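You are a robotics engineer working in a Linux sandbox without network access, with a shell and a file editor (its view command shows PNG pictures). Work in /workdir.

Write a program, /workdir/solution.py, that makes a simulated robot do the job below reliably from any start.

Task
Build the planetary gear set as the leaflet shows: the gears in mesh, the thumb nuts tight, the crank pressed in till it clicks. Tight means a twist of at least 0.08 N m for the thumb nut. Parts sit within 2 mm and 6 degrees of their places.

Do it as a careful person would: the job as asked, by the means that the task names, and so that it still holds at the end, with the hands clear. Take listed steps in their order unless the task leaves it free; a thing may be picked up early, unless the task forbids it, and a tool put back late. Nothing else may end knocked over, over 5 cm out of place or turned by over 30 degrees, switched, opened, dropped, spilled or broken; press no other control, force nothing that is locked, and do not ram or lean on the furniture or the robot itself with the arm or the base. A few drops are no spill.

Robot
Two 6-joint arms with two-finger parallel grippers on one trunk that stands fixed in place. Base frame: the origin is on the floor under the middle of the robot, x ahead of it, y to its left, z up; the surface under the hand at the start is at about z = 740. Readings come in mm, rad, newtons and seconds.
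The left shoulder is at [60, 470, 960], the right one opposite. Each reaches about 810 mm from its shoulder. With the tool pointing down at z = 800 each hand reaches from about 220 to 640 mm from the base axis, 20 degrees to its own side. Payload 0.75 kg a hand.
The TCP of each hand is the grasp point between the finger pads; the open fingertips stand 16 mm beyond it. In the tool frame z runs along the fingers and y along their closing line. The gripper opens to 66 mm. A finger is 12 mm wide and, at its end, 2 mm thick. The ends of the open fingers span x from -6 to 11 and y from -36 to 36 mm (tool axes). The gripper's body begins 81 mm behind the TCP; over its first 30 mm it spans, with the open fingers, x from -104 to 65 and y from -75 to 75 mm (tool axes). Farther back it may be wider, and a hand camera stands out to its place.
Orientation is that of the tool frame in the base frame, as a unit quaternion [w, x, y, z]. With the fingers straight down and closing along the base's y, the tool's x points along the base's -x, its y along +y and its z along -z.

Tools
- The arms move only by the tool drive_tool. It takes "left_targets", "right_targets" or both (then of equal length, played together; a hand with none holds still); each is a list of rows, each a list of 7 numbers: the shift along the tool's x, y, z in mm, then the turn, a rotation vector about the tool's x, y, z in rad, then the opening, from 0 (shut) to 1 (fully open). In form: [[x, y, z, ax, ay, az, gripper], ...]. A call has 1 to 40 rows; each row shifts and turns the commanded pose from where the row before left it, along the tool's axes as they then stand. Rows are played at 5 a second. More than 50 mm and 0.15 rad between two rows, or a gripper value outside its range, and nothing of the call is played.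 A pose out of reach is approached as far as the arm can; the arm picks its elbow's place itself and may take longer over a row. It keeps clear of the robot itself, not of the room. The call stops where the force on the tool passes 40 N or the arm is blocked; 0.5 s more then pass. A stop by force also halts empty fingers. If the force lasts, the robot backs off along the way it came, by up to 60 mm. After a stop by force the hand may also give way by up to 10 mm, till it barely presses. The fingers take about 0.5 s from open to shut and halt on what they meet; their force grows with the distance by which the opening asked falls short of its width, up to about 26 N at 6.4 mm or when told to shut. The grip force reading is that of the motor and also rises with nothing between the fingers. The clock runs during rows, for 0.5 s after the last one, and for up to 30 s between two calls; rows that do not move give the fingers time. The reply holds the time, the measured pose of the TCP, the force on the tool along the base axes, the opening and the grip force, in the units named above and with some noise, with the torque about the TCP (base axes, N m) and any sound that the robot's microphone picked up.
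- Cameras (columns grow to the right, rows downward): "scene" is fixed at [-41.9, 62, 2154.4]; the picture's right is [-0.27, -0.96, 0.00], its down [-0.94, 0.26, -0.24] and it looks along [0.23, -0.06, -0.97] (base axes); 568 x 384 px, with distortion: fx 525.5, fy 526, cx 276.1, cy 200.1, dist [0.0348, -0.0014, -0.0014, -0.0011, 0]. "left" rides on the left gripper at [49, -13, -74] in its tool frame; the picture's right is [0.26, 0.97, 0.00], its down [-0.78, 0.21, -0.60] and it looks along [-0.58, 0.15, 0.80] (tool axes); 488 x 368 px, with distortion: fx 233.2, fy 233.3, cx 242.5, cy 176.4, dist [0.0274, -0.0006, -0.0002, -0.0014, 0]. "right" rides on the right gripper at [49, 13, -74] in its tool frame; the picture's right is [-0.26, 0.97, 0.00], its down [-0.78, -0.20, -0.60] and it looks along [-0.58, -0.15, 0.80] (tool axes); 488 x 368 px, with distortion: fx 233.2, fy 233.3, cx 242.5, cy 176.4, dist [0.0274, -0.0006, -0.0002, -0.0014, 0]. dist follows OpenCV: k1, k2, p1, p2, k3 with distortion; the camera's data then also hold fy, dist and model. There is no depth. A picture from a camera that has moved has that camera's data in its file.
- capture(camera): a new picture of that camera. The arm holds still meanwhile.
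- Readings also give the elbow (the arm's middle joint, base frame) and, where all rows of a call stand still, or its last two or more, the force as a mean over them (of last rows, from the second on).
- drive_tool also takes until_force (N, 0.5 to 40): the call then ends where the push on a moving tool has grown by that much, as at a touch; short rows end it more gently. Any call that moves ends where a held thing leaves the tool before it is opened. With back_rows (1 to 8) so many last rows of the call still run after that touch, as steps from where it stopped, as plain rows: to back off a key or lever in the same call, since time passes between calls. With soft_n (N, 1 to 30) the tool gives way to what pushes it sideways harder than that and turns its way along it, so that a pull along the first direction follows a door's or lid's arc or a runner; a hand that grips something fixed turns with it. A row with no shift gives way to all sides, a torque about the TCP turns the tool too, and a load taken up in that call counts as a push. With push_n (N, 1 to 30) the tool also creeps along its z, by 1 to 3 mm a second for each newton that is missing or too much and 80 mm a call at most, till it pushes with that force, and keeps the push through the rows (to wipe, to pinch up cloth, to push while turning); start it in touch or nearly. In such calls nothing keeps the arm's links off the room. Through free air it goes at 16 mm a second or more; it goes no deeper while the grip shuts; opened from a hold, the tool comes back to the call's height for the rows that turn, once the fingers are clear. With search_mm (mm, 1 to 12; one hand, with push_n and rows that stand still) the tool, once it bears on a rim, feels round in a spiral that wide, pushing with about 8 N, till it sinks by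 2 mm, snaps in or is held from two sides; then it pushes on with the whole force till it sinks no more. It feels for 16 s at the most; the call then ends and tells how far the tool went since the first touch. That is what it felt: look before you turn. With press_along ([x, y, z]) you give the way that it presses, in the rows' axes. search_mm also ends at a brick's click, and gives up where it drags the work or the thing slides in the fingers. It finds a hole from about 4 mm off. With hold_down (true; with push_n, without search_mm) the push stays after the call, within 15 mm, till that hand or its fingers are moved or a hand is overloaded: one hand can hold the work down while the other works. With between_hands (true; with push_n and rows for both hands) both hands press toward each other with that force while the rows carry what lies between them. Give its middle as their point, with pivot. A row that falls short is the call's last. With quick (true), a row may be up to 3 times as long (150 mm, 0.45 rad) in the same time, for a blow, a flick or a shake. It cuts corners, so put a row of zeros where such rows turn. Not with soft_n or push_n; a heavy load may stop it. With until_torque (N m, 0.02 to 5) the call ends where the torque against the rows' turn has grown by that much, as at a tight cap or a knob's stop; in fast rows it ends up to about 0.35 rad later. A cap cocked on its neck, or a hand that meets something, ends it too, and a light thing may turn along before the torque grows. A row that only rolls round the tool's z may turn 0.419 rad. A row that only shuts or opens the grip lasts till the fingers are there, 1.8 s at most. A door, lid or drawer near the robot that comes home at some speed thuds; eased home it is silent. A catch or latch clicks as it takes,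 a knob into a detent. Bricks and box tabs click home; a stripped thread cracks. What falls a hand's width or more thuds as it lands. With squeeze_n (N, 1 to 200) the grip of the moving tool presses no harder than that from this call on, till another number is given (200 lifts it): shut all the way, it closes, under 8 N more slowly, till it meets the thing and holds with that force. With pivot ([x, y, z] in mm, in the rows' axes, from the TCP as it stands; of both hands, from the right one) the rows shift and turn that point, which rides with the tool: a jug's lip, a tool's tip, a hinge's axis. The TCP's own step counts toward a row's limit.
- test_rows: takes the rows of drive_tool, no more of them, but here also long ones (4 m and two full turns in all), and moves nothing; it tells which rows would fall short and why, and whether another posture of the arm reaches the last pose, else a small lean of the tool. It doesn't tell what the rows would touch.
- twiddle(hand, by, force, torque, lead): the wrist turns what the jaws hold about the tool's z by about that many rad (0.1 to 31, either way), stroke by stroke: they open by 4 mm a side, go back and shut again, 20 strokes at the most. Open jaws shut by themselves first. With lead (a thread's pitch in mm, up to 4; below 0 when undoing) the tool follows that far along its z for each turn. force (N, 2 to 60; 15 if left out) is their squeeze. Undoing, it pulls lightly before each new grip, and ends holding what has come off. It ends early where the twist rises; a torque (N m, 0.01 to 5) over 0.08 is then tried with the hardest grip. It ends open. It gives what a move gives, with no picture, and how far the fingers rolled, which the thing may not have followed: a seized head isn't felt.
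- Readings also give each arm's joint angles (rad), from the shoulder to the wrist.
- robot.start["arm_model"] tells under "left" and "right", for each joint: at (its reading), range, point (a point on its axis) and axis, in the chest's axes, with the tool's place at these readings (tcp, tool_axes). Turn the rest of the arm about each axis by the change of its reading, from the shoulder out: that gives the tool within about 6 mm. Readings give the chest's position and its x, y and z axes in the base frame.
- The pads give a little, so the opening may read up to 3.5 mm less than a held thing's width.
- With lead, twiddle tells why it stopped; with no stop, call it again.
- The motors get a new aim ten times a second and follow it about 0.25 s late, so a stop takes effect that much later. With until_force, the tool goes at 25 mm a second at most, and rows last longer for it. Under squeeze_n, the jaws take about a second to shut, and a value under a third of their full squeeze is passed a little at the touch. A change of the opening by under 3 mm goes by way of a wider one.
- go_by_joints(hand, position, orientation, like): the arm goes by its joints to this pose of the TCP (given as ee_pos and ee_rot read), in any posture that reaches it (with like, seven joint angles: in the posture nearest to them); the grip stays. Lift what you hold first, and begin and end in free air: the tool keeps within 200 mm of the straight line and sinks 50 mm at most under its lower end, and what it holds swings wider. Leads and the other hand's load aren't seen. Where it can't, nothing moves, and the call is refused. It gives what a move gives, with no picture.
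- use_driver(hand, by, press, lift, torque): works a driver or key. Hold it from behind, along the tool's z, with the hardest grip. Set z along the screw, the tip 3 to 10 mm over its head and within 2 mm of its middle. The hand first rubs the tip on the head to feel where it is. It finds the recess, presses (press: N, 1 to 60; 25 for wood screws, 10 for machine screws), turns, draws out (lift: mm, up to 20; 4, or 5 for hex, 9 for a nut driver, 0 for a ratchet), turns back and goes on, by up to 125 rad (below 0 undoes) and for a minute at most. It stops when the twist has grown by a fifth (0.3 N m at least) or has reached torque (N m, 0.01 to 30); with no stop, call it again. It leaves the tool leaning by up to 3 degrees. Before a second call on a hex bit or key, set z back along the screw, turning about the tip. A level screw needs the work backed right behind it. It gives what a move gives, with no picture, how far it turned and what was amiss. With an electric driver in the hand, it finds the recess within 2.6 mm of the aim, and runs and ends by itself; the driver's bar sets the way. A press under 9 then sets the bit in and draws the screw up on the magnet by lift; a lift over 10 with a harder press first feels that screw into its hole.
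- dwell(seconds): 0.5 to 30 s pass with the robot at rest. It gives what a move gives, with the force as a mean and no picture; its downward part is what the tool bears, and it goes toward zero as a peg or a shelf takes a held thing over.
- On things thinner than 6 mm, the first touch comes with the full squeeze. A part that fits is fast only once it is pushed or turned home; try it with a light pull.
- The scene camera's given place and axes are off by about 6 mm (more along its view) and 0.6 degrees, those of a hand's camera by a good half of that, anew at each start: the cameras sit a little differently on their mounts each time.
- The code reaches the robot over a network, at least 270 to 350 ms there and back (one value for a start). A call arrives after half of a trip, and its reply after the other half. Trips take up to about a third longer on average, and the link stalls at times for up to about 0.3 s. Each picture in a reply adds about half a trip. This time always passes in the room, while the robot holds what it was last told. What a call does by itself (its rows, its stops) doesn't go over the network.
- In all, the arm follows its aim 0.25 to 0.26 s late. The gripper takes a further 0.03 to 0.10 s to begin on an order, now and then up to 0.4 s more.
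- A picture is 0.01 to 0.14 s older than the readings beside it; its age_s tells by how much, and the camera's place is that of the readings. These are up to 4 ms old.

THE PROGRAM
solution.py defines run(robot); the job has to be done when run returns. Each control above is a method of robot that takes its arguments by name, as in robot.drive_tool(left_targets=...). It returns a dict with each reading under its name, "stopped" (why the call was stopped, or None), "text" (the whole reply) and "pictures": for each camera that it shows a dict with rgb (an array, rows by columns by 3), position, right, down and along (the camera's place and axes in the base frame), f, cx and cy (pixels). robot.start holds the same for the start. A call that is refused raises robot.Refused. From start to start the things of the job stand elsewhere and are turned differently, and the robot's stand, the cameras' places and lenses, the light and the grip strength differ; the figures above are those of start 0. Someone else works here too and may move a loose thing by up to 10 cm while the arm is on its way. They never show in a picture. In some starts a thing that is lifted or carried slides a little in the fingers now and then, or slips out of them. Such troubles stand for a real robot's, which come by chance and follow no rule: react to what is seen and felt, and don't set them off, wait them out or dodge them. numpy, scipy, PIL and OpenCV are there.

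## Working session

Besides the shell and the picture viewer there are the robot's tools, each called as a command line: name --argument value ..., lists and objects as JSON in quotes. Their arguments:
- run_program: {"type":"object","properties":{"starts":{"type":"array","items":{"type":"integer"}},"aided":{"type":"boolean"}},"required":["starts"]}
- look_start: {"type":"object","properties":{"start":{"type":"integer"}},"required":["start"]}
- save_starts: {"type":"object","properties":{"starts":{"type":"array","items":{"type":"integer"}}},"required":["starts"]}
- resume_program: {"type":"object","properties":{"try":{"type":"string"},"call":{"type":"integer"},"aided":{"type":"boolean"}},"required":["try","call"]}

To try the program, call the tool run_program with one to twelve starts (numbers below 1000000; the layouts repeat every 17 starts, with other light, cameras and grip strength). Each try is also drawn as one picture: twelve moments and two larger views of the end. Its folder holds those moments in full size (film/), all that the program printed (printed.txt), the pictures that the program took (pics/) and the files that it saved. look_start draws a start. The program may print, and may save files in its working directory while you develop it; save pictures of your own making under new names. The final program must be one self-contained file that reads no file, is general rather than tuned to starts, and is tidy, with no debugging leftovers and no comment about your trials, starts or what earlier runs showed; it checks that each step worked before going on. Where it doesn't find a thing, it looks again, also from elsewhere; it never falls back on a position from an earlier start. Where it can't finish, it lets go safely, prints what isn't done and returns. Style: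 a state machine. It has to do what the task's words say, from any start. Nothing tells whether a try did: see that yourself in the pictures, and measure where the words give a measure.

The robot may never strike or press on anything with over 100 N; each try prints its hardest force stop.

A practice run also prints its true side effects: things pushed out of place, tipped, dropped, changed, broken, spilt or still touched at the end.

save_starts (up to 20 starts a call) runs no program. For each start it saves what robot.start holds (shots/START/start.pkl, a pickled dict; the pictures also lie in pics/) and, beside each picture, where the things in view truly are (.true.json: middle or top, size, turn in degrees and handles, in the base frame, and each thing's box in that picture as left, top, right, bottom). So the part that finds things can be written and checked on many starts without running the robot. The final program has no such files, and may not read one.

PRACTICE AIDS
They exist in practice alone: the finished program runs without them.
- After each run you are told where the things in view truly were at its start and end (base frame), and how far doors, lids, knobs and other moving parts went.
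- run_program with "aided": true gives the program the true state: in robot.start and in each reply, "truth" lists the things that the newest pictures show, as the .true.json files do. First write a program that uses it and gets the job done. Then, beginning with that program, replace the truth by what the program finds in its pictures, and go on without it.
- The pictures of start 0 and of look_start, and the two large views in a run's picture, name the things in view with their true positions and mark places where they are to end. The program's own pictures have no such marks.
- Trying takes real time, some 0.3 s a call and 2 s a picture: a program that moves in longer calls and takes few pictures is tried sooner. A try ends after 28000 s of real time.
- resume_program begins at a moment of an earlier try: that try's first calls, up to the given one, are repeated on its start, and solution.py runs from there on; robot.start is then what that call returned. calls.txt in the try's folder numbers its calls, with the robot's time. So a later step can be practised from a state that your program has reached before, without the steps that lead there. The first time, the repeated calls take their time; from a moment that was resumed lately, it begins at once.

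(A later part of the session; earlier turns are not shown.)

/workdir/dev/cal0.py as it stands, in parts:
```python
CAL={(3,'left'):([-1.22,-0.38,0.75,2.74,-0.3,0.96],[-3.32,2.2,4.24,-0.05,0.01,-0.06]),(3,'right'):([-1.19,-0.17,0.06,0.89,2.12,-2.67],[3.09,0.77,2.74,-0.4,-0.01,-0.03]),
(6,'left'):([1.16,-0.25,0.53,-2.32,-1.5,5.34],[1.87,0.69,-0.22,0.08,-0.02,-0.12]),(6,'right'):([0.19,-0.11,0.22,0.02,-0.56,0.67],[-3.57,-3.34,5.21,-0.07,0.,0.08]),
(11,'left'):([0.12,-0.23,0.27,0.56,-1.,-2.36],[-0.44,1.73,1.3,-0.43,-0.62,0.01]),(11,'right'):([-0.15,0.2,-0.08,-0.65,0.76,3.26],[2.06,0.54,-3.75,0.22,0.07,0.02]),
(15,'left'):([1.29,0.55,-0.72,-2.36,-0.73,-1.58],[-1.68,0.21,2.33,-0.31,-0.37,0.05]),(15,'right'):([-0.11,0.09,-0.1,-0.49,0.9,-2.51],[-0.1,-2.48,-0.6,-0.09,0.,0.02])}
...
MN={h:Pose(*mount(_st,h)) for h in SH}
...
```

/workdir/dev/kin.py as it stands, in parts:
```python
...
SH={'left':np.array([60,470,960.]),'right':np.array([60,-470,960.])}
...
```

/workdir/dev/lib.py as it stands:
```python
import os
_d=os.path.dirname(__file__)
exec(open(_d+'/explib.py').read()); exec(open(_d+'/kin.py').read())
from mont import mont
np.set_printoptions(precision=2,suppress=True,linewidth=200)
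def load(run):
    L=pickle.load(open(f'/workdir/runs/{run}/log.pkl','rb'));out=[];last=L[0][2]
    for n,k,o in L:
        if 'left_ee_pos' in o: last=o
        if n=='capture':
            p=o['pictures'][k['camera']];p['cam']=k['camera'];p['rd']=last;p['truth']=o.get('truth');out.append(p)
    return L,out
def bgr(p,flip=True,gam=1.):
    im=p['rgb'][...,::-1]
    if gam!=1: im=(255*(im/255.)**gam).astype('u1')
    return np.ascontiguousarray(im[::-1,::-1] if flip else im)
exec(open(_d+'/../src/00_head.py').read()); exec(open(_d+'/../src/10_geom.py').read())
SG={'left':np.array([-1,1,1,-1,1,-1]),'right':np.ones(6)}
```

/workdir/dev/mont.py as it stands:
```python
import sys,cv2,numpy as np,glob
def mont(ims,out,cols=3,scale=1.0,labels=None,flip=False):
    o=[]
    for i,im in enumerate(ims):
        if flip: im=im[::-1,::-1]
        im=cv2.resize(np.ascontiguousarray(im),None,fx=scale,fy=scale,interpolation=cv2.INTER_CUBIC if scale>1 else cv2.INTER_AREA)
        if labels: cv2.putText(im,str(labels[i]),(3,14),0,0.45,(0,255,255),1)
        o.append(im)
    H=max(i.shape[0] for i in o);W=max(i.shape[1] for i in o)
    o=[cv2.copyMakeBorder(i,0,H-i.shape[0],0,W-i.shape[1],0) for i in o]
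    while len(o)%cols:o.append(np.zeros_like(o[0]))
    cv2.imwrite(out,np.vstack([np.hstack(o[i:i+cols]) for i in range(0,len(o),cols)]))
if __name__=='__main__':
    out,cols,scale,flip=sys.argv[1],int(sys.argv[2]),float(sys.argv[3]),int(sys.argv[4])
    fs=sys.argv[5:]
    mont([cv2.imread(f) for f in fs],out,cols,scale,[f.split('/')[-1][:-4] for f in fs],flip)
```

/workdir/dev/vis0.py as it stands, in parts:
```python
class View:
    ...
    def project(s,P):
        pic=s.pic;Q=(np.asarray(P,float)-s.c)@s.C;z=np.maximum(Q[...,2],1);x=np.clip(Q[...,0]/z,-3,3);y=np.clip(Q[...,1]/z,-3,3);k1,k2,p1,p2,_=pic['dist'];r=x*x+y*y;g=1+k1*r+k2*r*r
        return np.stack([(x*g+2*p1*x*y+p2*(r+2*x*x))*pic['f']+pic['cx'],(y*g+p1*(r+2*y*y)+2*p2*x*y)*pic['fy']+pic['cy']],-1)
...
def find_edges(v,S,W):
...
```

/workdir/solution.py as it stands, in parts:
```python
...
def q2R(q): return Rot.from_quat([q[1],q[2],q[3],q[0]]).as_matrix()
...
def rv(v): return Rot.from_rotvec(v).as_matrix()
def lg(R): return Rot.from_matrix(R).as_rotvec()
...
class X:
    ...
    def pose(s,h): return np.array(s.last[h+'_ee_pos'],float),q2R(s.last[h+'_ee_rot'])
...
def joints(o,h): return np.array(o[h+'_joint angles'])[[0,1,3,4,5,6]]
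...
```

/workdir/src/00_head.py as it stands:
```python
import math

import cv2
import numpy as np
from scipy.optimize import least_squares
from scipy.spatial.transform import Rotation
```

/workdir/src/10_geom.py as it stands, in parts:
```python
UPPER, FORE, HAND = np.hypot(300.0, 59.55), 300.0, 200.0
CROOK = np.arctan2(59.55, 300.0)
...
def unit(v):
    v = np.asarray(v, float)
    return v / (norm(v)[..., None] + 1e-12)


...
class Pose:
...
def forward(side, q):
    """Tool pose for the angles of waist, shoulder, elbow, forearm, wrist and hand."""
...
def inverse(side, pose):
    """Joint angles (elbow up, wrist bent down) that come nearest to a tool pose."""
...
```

View /workdir/v/a.png

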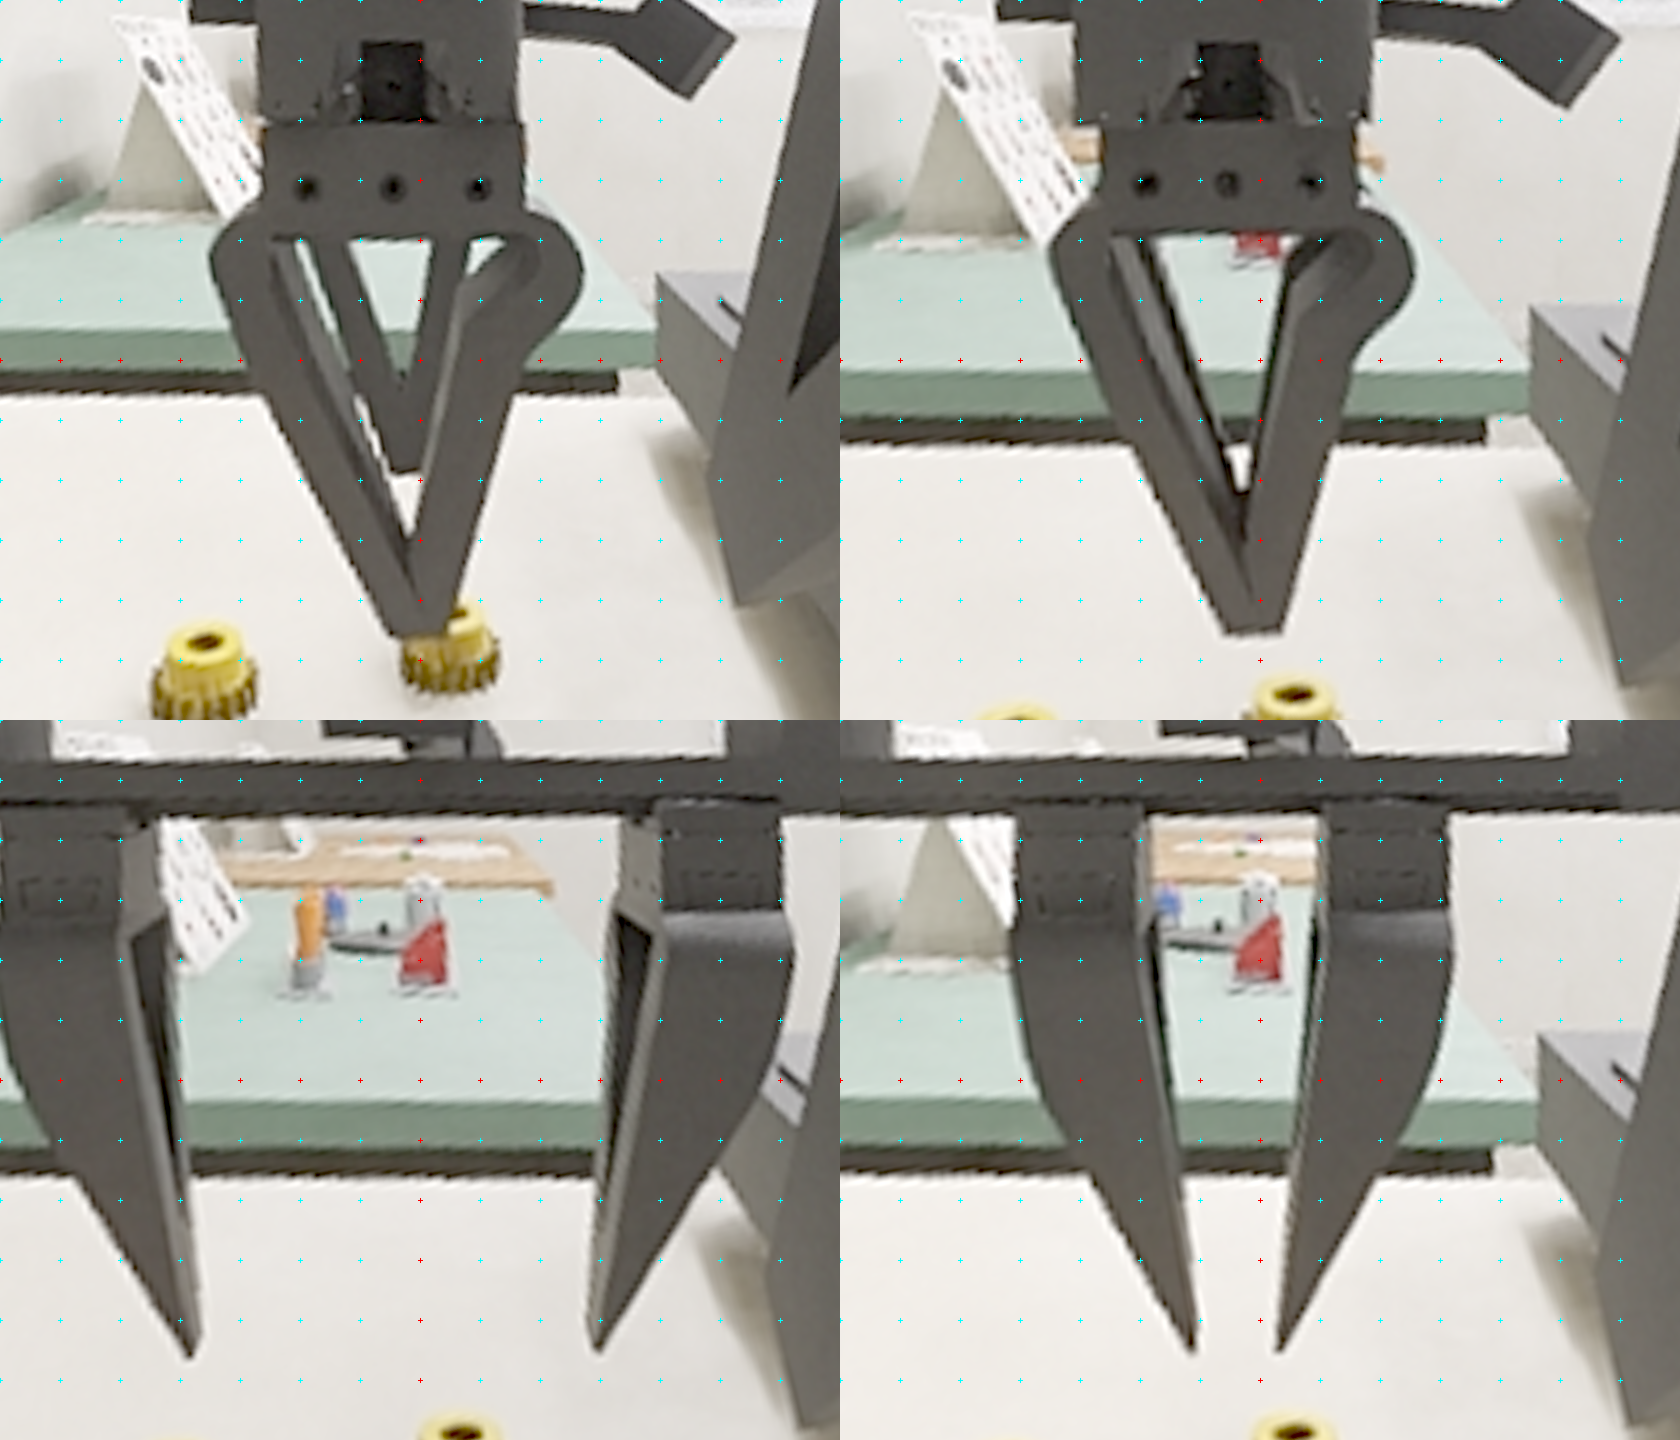

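```bash
cd /workdir && sed -i 's/300.0, 200.0/300.0, 199.75/' src/10_geom.py
cat > /tmp/a.py <<'EOF'
import sys; sys.path.insert(0,'dev')
from lib import *
L,P=load('004_start0');h='left';o=L[0][2];T=Pose(o[h+'_ee_pos'],q2R(o[h+'_ee_rot']))
def fine(o):
    q0=joints(o,h)*SG[h]
    return least_squares(lambda q:np.r_[(q-q0)/.0006,(forward(h,q).p-o[h+'_ee_pos'])/.1,lg(forward(h,q).R.T@q2R(o[h+'_ee_rot']))/.0008],q0).x
for i,(n,k,o) in enumerate(L):
    if n=='drive_tool' and h+'_targets' in k:
        for r in k[h+'_targets']: T=T@Pose(r[:3],rv(r[3:6]))
    if 60<=i<=70 or 92<=i<=102 or i>139:
        q=fine(o);qc=inverse(h,T);print(i,(q-qc)*1000,qc[:3]*1000/1.534,o[h+'_ee_pos']-T.p)
EOF
python3 /tmp/a.py
```

```text
60 [  5.93  16.32 -12.85   4.52  12.01   2.92] [-514.72  295.04 1035.78] [ 3.   2.2 -5. ]
61 [  8.32  19.43 -11.28   3.15   9.84   6.01] [-516.26  293.01 1039.22] [ 3.5  3.2 -7. ]
62 [  4.84  21.37 -12.47   4.1   10.32   2.68] [-517.81  290.99 1042.63] [ 2.4  1.9 -7.6]
63 [  4.12  22.21 -14.25   4.19  11.58   2.12] [-519.36  288.97 1046.03] [ 2.3  1.5 -7.5]
64 [  5.55  21.15 -12.94   4.68  11.25   2.93] [-520.92  286.96 1049.41] [ 2.8  2.2 -7.4]
65 [  4.85  21.26 -13.51   4.85  11.44   2.74] [-522.49  284.96 1052.77] [ 2.6  1.8 -7.2]
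66 [  4.38  23.12 -13.56   4.39  10.15   1.53] [-524.07  282.97 1056.11] [ 2.5  1.5 -8.1]
67 [  3.91  21.02 -14.86   5.05  11.98   0.09] [-525.65  280.99 1059.44] [ 2.6  1.2 -6.7]
68 [  6.01  20.45 -14.2    3.92  12.45   2.52] [-527.24  279.02 1062.74] [ 3.   2.1 -6.6]
69 [  6.18  21.36 -14.42   3.88  11.49   2.1 ] [-528.84  277.05 1066.03] [ 3.2  2.  -6.9]
70 [  5.14  20.27 -12.11   4.04   9.66   1.88] [-530.44  275.1  1069.3 ] [ 2.6  1.8 -7. ]
92 [4.14 0.2  4.77 4.66 6.24 1.22] [-514.77  278.8  1063.12] [-0.1  3.9 -2.1]
93 [ 3.79 -2.78  4.2   5.27  7.51  0.33] [-516.32  280.82 1059.72] [ 0.1  3.7 -0.5]
94 [ 3.93 -4.91  5.94  5.28  6.08  0.5 ] [-517.86  282.86 1056.3 ] [0.1 3.8 0.1]
95 [ 6.07 -5.67  8.3   4.01  4.52  3.55] [-519.4   284.91 1052.87] [ 0.4  4.8 -0.2]
96 [ 5.31 -5.38  9.29  5.    3.61  3.09] [-520.92  286.96 1049.41] [ 0.2  4.7 -0.6]
97 [ 3.72 -3.94  6.04  5.43  4.96  0.54] [-522.44  289.02 1045.94] [ 0.1  3.7 -0.3]
98 [ 4.36 -4.81  5.11  4.61  7.05  1.  ] [-523.95  291.1  1042.45] [0.2 3.9 0.3]
99 [ 6.58 -3.55  5.77  3.43  5.17  3.99] [-525.46  293.18 1038.93] [ 0.9  4.6 -0.4]
100 [ 5.28 -5.92  8.35  4.36  5.11  2.01] [-526.95  295.27 1035.4 ] [ 0.2  4.6 -0.1]
101 [ 6.18 -5.59  9.65  3.92  3.3   2.4 ] [-528.44  297.37 1031.85] [ 0.4  5.  -0.6]
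102 [ 6.92 -4.29  9.18  3.59  3.47  4.06] [-529.93  299.47 1028.28] [ 0.7  5.2 -1. ]
140 [-2.09 11.09 -3.23  6.95  4.56 -5.09] [-520.92  286.96 1049.41] [-0.6  0.4 -4.9]
141 [-1.98 10.61 -4.02  6.98  6.15 -5.06] [-520.92  286.96 1049.41] [-0.5  0.4 -4.6]
142 [-1.87 10.2  -3.92  7.02  6.37 -5.03] [-520.92  286.96 1049.41] [-0.5  0.5 -4.4]
143 [-1.64 10.53 -4.16  7.09  6.16 -4.97] [-520.92  286.96 1049.41] [-0.3  0.5 -4.5]
144 [-1.53 10.28 -4.33  7.13  6.24 -4.94] [-520.92  286.96 1049.41] [-0.2  0.5 -4.3]
```

```bash
cd /workdir
cat > /tmp/f.py <<'EOF'
import sys; sys.path.insert(0,'dev')
from lib import *
exec(open('dev/vis0.py').read());exec(open('dev/cal0.py').read())
V=[]
for s in (3,6,11,15):
    L,P=load(f'005_start{s}')
    for h in SH:
        m=CAL[s,h][1];M=Pose(MN[h].p+m[:3],rv(np.radians(m[3:]))@MN[h].R)
        ps=[p for p in P if p['cam']==h]
        op=[p for p in ps if p['rd'][h+'_finger_gap']>60]
        for pic,g in ((dict(op[0],rgb=np.percentile([p['rgb'] for p in op],85,axis=0).astype('u1')),np.mean([p['rd'][h+'_finger_gap'] for p in op])),(ps[-1],ps[-1]['rd'][h+'_finger_gap'])):
            v=View(pic,(M.p,M.R));v.g=g;v.M=M;V.append(v)
def model(x,g):
    S=[]
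    for sg in(1,-1):
        a=np.array([x[0],g/2+x[1],x[2]]);a2=np.array([x[3],g/2+x[4],-25]);b=np.array([x[5],g/2+x[1],x[2]]);c=np.array([x[5],g/2+x[6],x[2]]);c2=np.array([x[7],g/2+x[8],-14])
        for p,q,o,n in((a,a2,(-1,-1,0),14),(a,b,(0,-1,.2),8),(c,c2,(1,1,0),14)):
            for t in np.linspace(.15,.85,n): S.append(np.r_[p+t*(q-p),unit(q-p),unit(o),1]*[1,sg,1,1,sg,1,1,sg,1,1])
    return np.array(S)
x0=np.r_[[-5,0,15.5,-25.5,3,4.5,1.5,12.6,20],np.zeros(24)];x=x0.copy()
for W in (8,5,3,2):
    ob=[find_edges(v,model(x,v.g),W) for v in V]
    def res(x):
        o=[]
        for i,(v,(m,n,w)) in enumerate(zip(V,ob)):
            v.c=v.M.p+x[9+i//2*3:12+i//2*3];o.append(w*((m-v.project(model(x,v.g)[:,:3]))*n).sum(1))
        return np.r_[np.concatenate(o),x[9:]*.3,(x[:9]-x0[:9])*.05]
    r=least_squares(res,x,loss='soft_l1',f_scale=.3);x=r.x;res(x);print(x[:9],np.median(np.abs(r.fun)))
print(x[9:].reshape(8,3),[round(v.g,2) for v in V])
print(r.fun[:72*16].reshape(16,72)[::2].mean(0))
EOF
python3 /tmp/f.py
```

```text
[ -0.95   0.03  15.73 -17.11   4.4    7.96   1.73  14.47  10.47] 0.17763233345376633
[ -1.9   -0.    15.66 -16.42   4.01   7.92   1.89  14.15  13.6 ] 0.12669251006477067
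[ -1.88  -0.    15.63 -16.45   4.02   7.89   1.97  13.88  14.82] 0.12315835560126082
[ -1.88  -0.    15.62 -16.44   4.01   7.88   2.    13.86  14.92] 0.1251531365617897
[[-0.37  0.04 -0.59]
 [ 0.69  0.11 -0.43]
 [-0.27 -0.45  0.21]
 [ 0.11 -0.06  0.05]
 [-0.74 -0.22  0.85]
 [ 0.64 -0.87 -0.27]
 [-0.79  0.07  1.19]
 [ 0.28 -0.16 -0.45]] [np.float64(66.1), 21.8, np.float64(66.1), 22.1, np.float64(65.9), 21.8, np.float64(65.9), 21.8, np.float64(65.9), 21.6, np.float64(65.9), 21.6, np.float64(65.8), 22.0, np.float64(66.0), 21.5]
[-0.06 -0.01 -0.08 -0.03 -0.06 -0.07 -0.06 -0.05 -0.09 -0.09 -0.12 -0.07 -0.09 -0.1   0.1   0.08  0.1   0.16  0.15  0.1   0.07  0.08  0.38  0.34  0.41  0.45  0.36  0.37  0.38  0.35  0.39  0.4   0.39
  0.44  0.4   0.5   0.03  0.08  0.03  0.07  0.06  0.09  0.1   0.09  0.15  0.09  0.15  0.14  0.14  0.18 -0.08 -0.05 -0.07 -0.13 -0.15 -0.15 -0.2  -0.21 -0.08 -0.1  -0.11 -0.1  -0.18 -0.15 -0.21 -0.18
 -0.21 -0.24 -0.2  -0.23 -0.25 -0.35]
```

```bash
cd /workdir && ls -la . src dev runs v | head -120 && cat src/00_head.py src/10_geom.py
```

```text
.:
total 52
drwxr-xr-x  9 agent agent  4096 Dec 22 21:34 .
drwxr-xr-x 22 root  root   4096 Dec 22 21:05 ..
drwxr-xr-x  2 agent agent  4096 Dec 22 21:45 dev
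drwxr-xr-x  2 agent agent  4096 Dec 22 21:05 pics
drwxr-xr-x 15 agent agent  4096 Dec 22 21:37 runs
drwxr-xr-x 19 agent agent  4096 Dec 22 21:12 shots
-rw-r--r--  1 agent agent 10952 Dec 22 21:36 solution.py
drwxr-xr-x  2 agent agent  4096 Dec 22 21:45 src
drwxr-xr-x  3 agent agent  4096 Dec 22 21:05 start0
drwxr-xr-x  2 agent agent  4096 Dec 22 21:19 v

dev:
total 52
drwxr-xr-x 2 agent agent 4096 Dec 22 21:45 .
drwxr-xr-x 9 agent agent 4096 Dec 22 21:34 ..
-rw-r--r-- 1 agent agent 1495 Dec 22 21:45 cal0.py
-rw-r--r-- 1 agent agent 1364 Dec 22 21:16 e1.py
-rw-r--r-- 1 agent agent 1059 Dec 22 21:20 e2.py
-rw-r--r-- 1 agent agent 1391 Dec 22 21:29 e3.py
-rw-r--r-- 1 agent agent 2962 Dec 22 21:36 e4.py
-rw-r--r-- 1 agent agent 2456 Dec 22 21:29 explib.py
-rw-r--r-- 1 agent agent 2061 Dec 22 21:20 kin.py
-rw-r--r-- 1 agent agent  816 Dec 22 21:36 lib.py
-rw-r--r-- 1 agent agent  899 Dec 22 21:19 mont.py
-rw-r--r-- 1 agent agent 5466 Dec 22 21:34 vis0.py

runs:
total 60
drwxr-xr-x 15 agent agent 4096 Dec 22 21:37 .
drwxr-xr-x  9 agent agent 4096 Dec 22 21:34 ..
drwxr-xr-x  3 agent agent 4096 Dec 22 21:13 002_start0
drwxr-xr-x  4 agent agent 4096 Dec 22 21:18 003_start0
drwxr-xr-x  4 agent agent 4096 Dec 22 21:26 004_start0
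drwxr-xr-x  4 agent agent 4096 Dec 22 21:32 005_start11
drwxr-xr-x  4 agent agent 4096 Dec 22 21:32 005_start15
drwxr-xr-x  4 agent agent 4096 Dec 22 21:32 005_start3
drwxr-xr-x  4 agent agent 4096 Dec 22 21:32 005_start6
drwxr-xr-x  4 agent agent 4096 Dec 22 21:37 006_start1
drwxr-xr-x  4 agent agent 4096 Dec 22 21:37 006_start16
drwxr-xr-x  4 agent agent 4096 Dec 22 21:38 006_start19
drwxr-xr-x  4 agent agent 4096 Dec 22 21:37 006_start2
drwxr-xr-x  4 agent agent 4096 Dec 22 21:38 006_start3
drwxr-xr-x  4 agent agent 4096 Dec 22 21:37 006_start6

src:
total 16
drwxr-xr-x 2 agent agent 4096 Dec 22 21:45 .
drwxr-xr-x 9 agent agent 4096 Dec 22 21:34 ..
-rw-r--r-- 1 agent agent  130 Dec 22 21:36 00_head.py
-rw-r--r-- 1 agent agent 3346 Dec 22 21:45 10_geom.py

v:
total 10852
drwxr-xr-x 2 agent agent    4096 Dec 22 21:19 .
drwxr-xr-x 9 agent agent    4096 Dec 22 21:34 ..
-rw-r--r-- 1 agent agent 2087146 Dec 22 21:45 a.png
-rw-r--r-- 1 agent agent 1608143 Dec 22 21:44 b.png
-rw-r--r-- 1 agent agent 1838047 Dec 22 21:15 s0.png
-rw-r--r-- 1 agent agent 1914483 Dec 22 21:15 sc0.png
-rw-r--r-- 1 agent agent 1981239 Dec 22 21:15 sc1.png
-rw-r--r-- 1 agent agent 1665274 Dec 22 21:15 sc2.png
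import math

import cv2
import numpy as np
from scipy.optimize import least_squares
from scipy.spatial.transform import Rotation

UPPER, FORE, HAND = np.hypot(300.0, 59.55), 300.0, 199.75
CROOK = np.arctan2(59.55, 300.0)
SHOULDER = {"left": np.array([60.0, 470.0, 960.0]), "right": np.array([60.0, -470.0, 960.0])}
UP = np.array([0.0, 0.0, 1.0])
DOWN = np.diag([-1.0, 1.0, -1.0])
DEG = np.pi / 180
TABLE = 740.0


# ---------------------------------------------------------------- geometry

def rot(vector):
    return cv2.Rodrigues(np.asarray(vector, float))[0]


def rot_log(R):
    return Rotation.from_matrix(R).as_rotvec()


def rot_x(a):
    c, s = math.cos(a), math.sin(a)
    return np.array([[1, 0, 0], [0, c, -s], [0, s, c]])


def rot_y(a):
    c, s = math.cos(a), math.sin(a)
    return np.array([[c, 0, s], [0, 1, 0], [-s, 0, c]])


def rot_z(a):
    c, s = math.cos(a), math.sin(a)
    return np.array([[c, -s, 0], [s, c, 0], [0, 0, 1]])


def wrap(a, period=2 * np.pi):
    return (a + period / 2) % period - period / 2


def norm(v):
    return np.linalg.norm(v, axis=-1)


def unit(v):
    v = np.asarray(v, float)
    return v / (norm(v)[..., None] + 1e-12)


def heading(v):
    return math.atan2(v[1], v[0])


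def polar(r, a, z=0.0):
    return np.stack(np.broadcast_arrays(r * np.cos(a), r * np.sin(a), z), -1)


def tool_axes(yaw, lean=0.0):
    """Fingers down and closing level, their tips leaning by `lean` toward `yaw`."""
    return rot_z(yaw) @ DOWN @ rot_y(-lean)


class Pose:
    def __init__(self, p=(0, 0, 0), R=None):
        self.p = np.array(p, float)
        self.R = np.eye(3) if R is None else R

    def __matmul__(self, other):
        return Pose(self.p + self.R @ other.p, self.R @ other.R)

    def __call__(self, points):
        return np.asarray(points, float) @ self.R.T + self.p

    def inv(self):
        return Pose(-self.R.T @ self.p, self.R.T)

    def moved(self, shift):
        return Pose(self.p + shift, self.R)

    def turned(self, R, about):
        return Pose(about + R @ (self.p - about), R @ self.R)

    def toward(self, other, share):
        return Pose(self.p + share * (other.p - self.p), self.R @ rot(share * rot_log(self.R.T @ other.R)))


def forward(side, q):
    """Tool pose for the angles of waist, shoulder, elbow, forearm, wrist and hand."""
    pitch = q[1] + q[2] - np.pi / 2
    out = UPPER * math.sin(q[1] + CROOK) + FORE * math.cos(pitch)
    rise = UPPER * math.cos(q[1] + CROOK) - FORE * math.sin(pitch)
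    R = rot_z(q[0]) @ rot_y(pitch) @ rot_x(q[3]) @ rot_y(q[4]) @ rot_x(q[5]) @ rot_y(np.pi / 2)
    wrist = SHOULDER[side] + [out * math.cos(q[0]), out * math.sin(q[0]), rise]
    return Pose(wrist + HAND * R[:, 2], R)


def inverse(side, pose):
    """Joint angles (elbow up, wrist bent down) that come nearest to a tool pose."""
    d = pose.p - HAND * pose.R[:, 2] - SHOULDER[side]
    span = min(max(math.sqrt(d @ d), 10.0), UPPER + FORE - 1e-6)
    waist = heading(d)
    slope = math.atan2(d[2], math.hypot(d[0], d[1]))
    shoulder = np.pi / 2 - slope - math.acos((UPPER ** 2 + span ** 2 - FORE ** 2) / (2 * UPPER * span)) - CROOK
    pitch = math.acos((FORE ** 2 + span ** 2 - UPPER ** 2) / (2 * FORE * span)) - slope
    W = rot_y(-pitch) @ rot_z(-waist) @ pose.R @ rot_y(-np.pi / 2)
    return np.array([waist, shoulder, pitch + np.pi / 2 - shoulder, math.atan2(W[1, 0], -W[2, 0]),
                     math.acos(min(1.0, max(-1.0, W[0, 0]))), math.atan2(W[0, 1], W[0, 2])])
```

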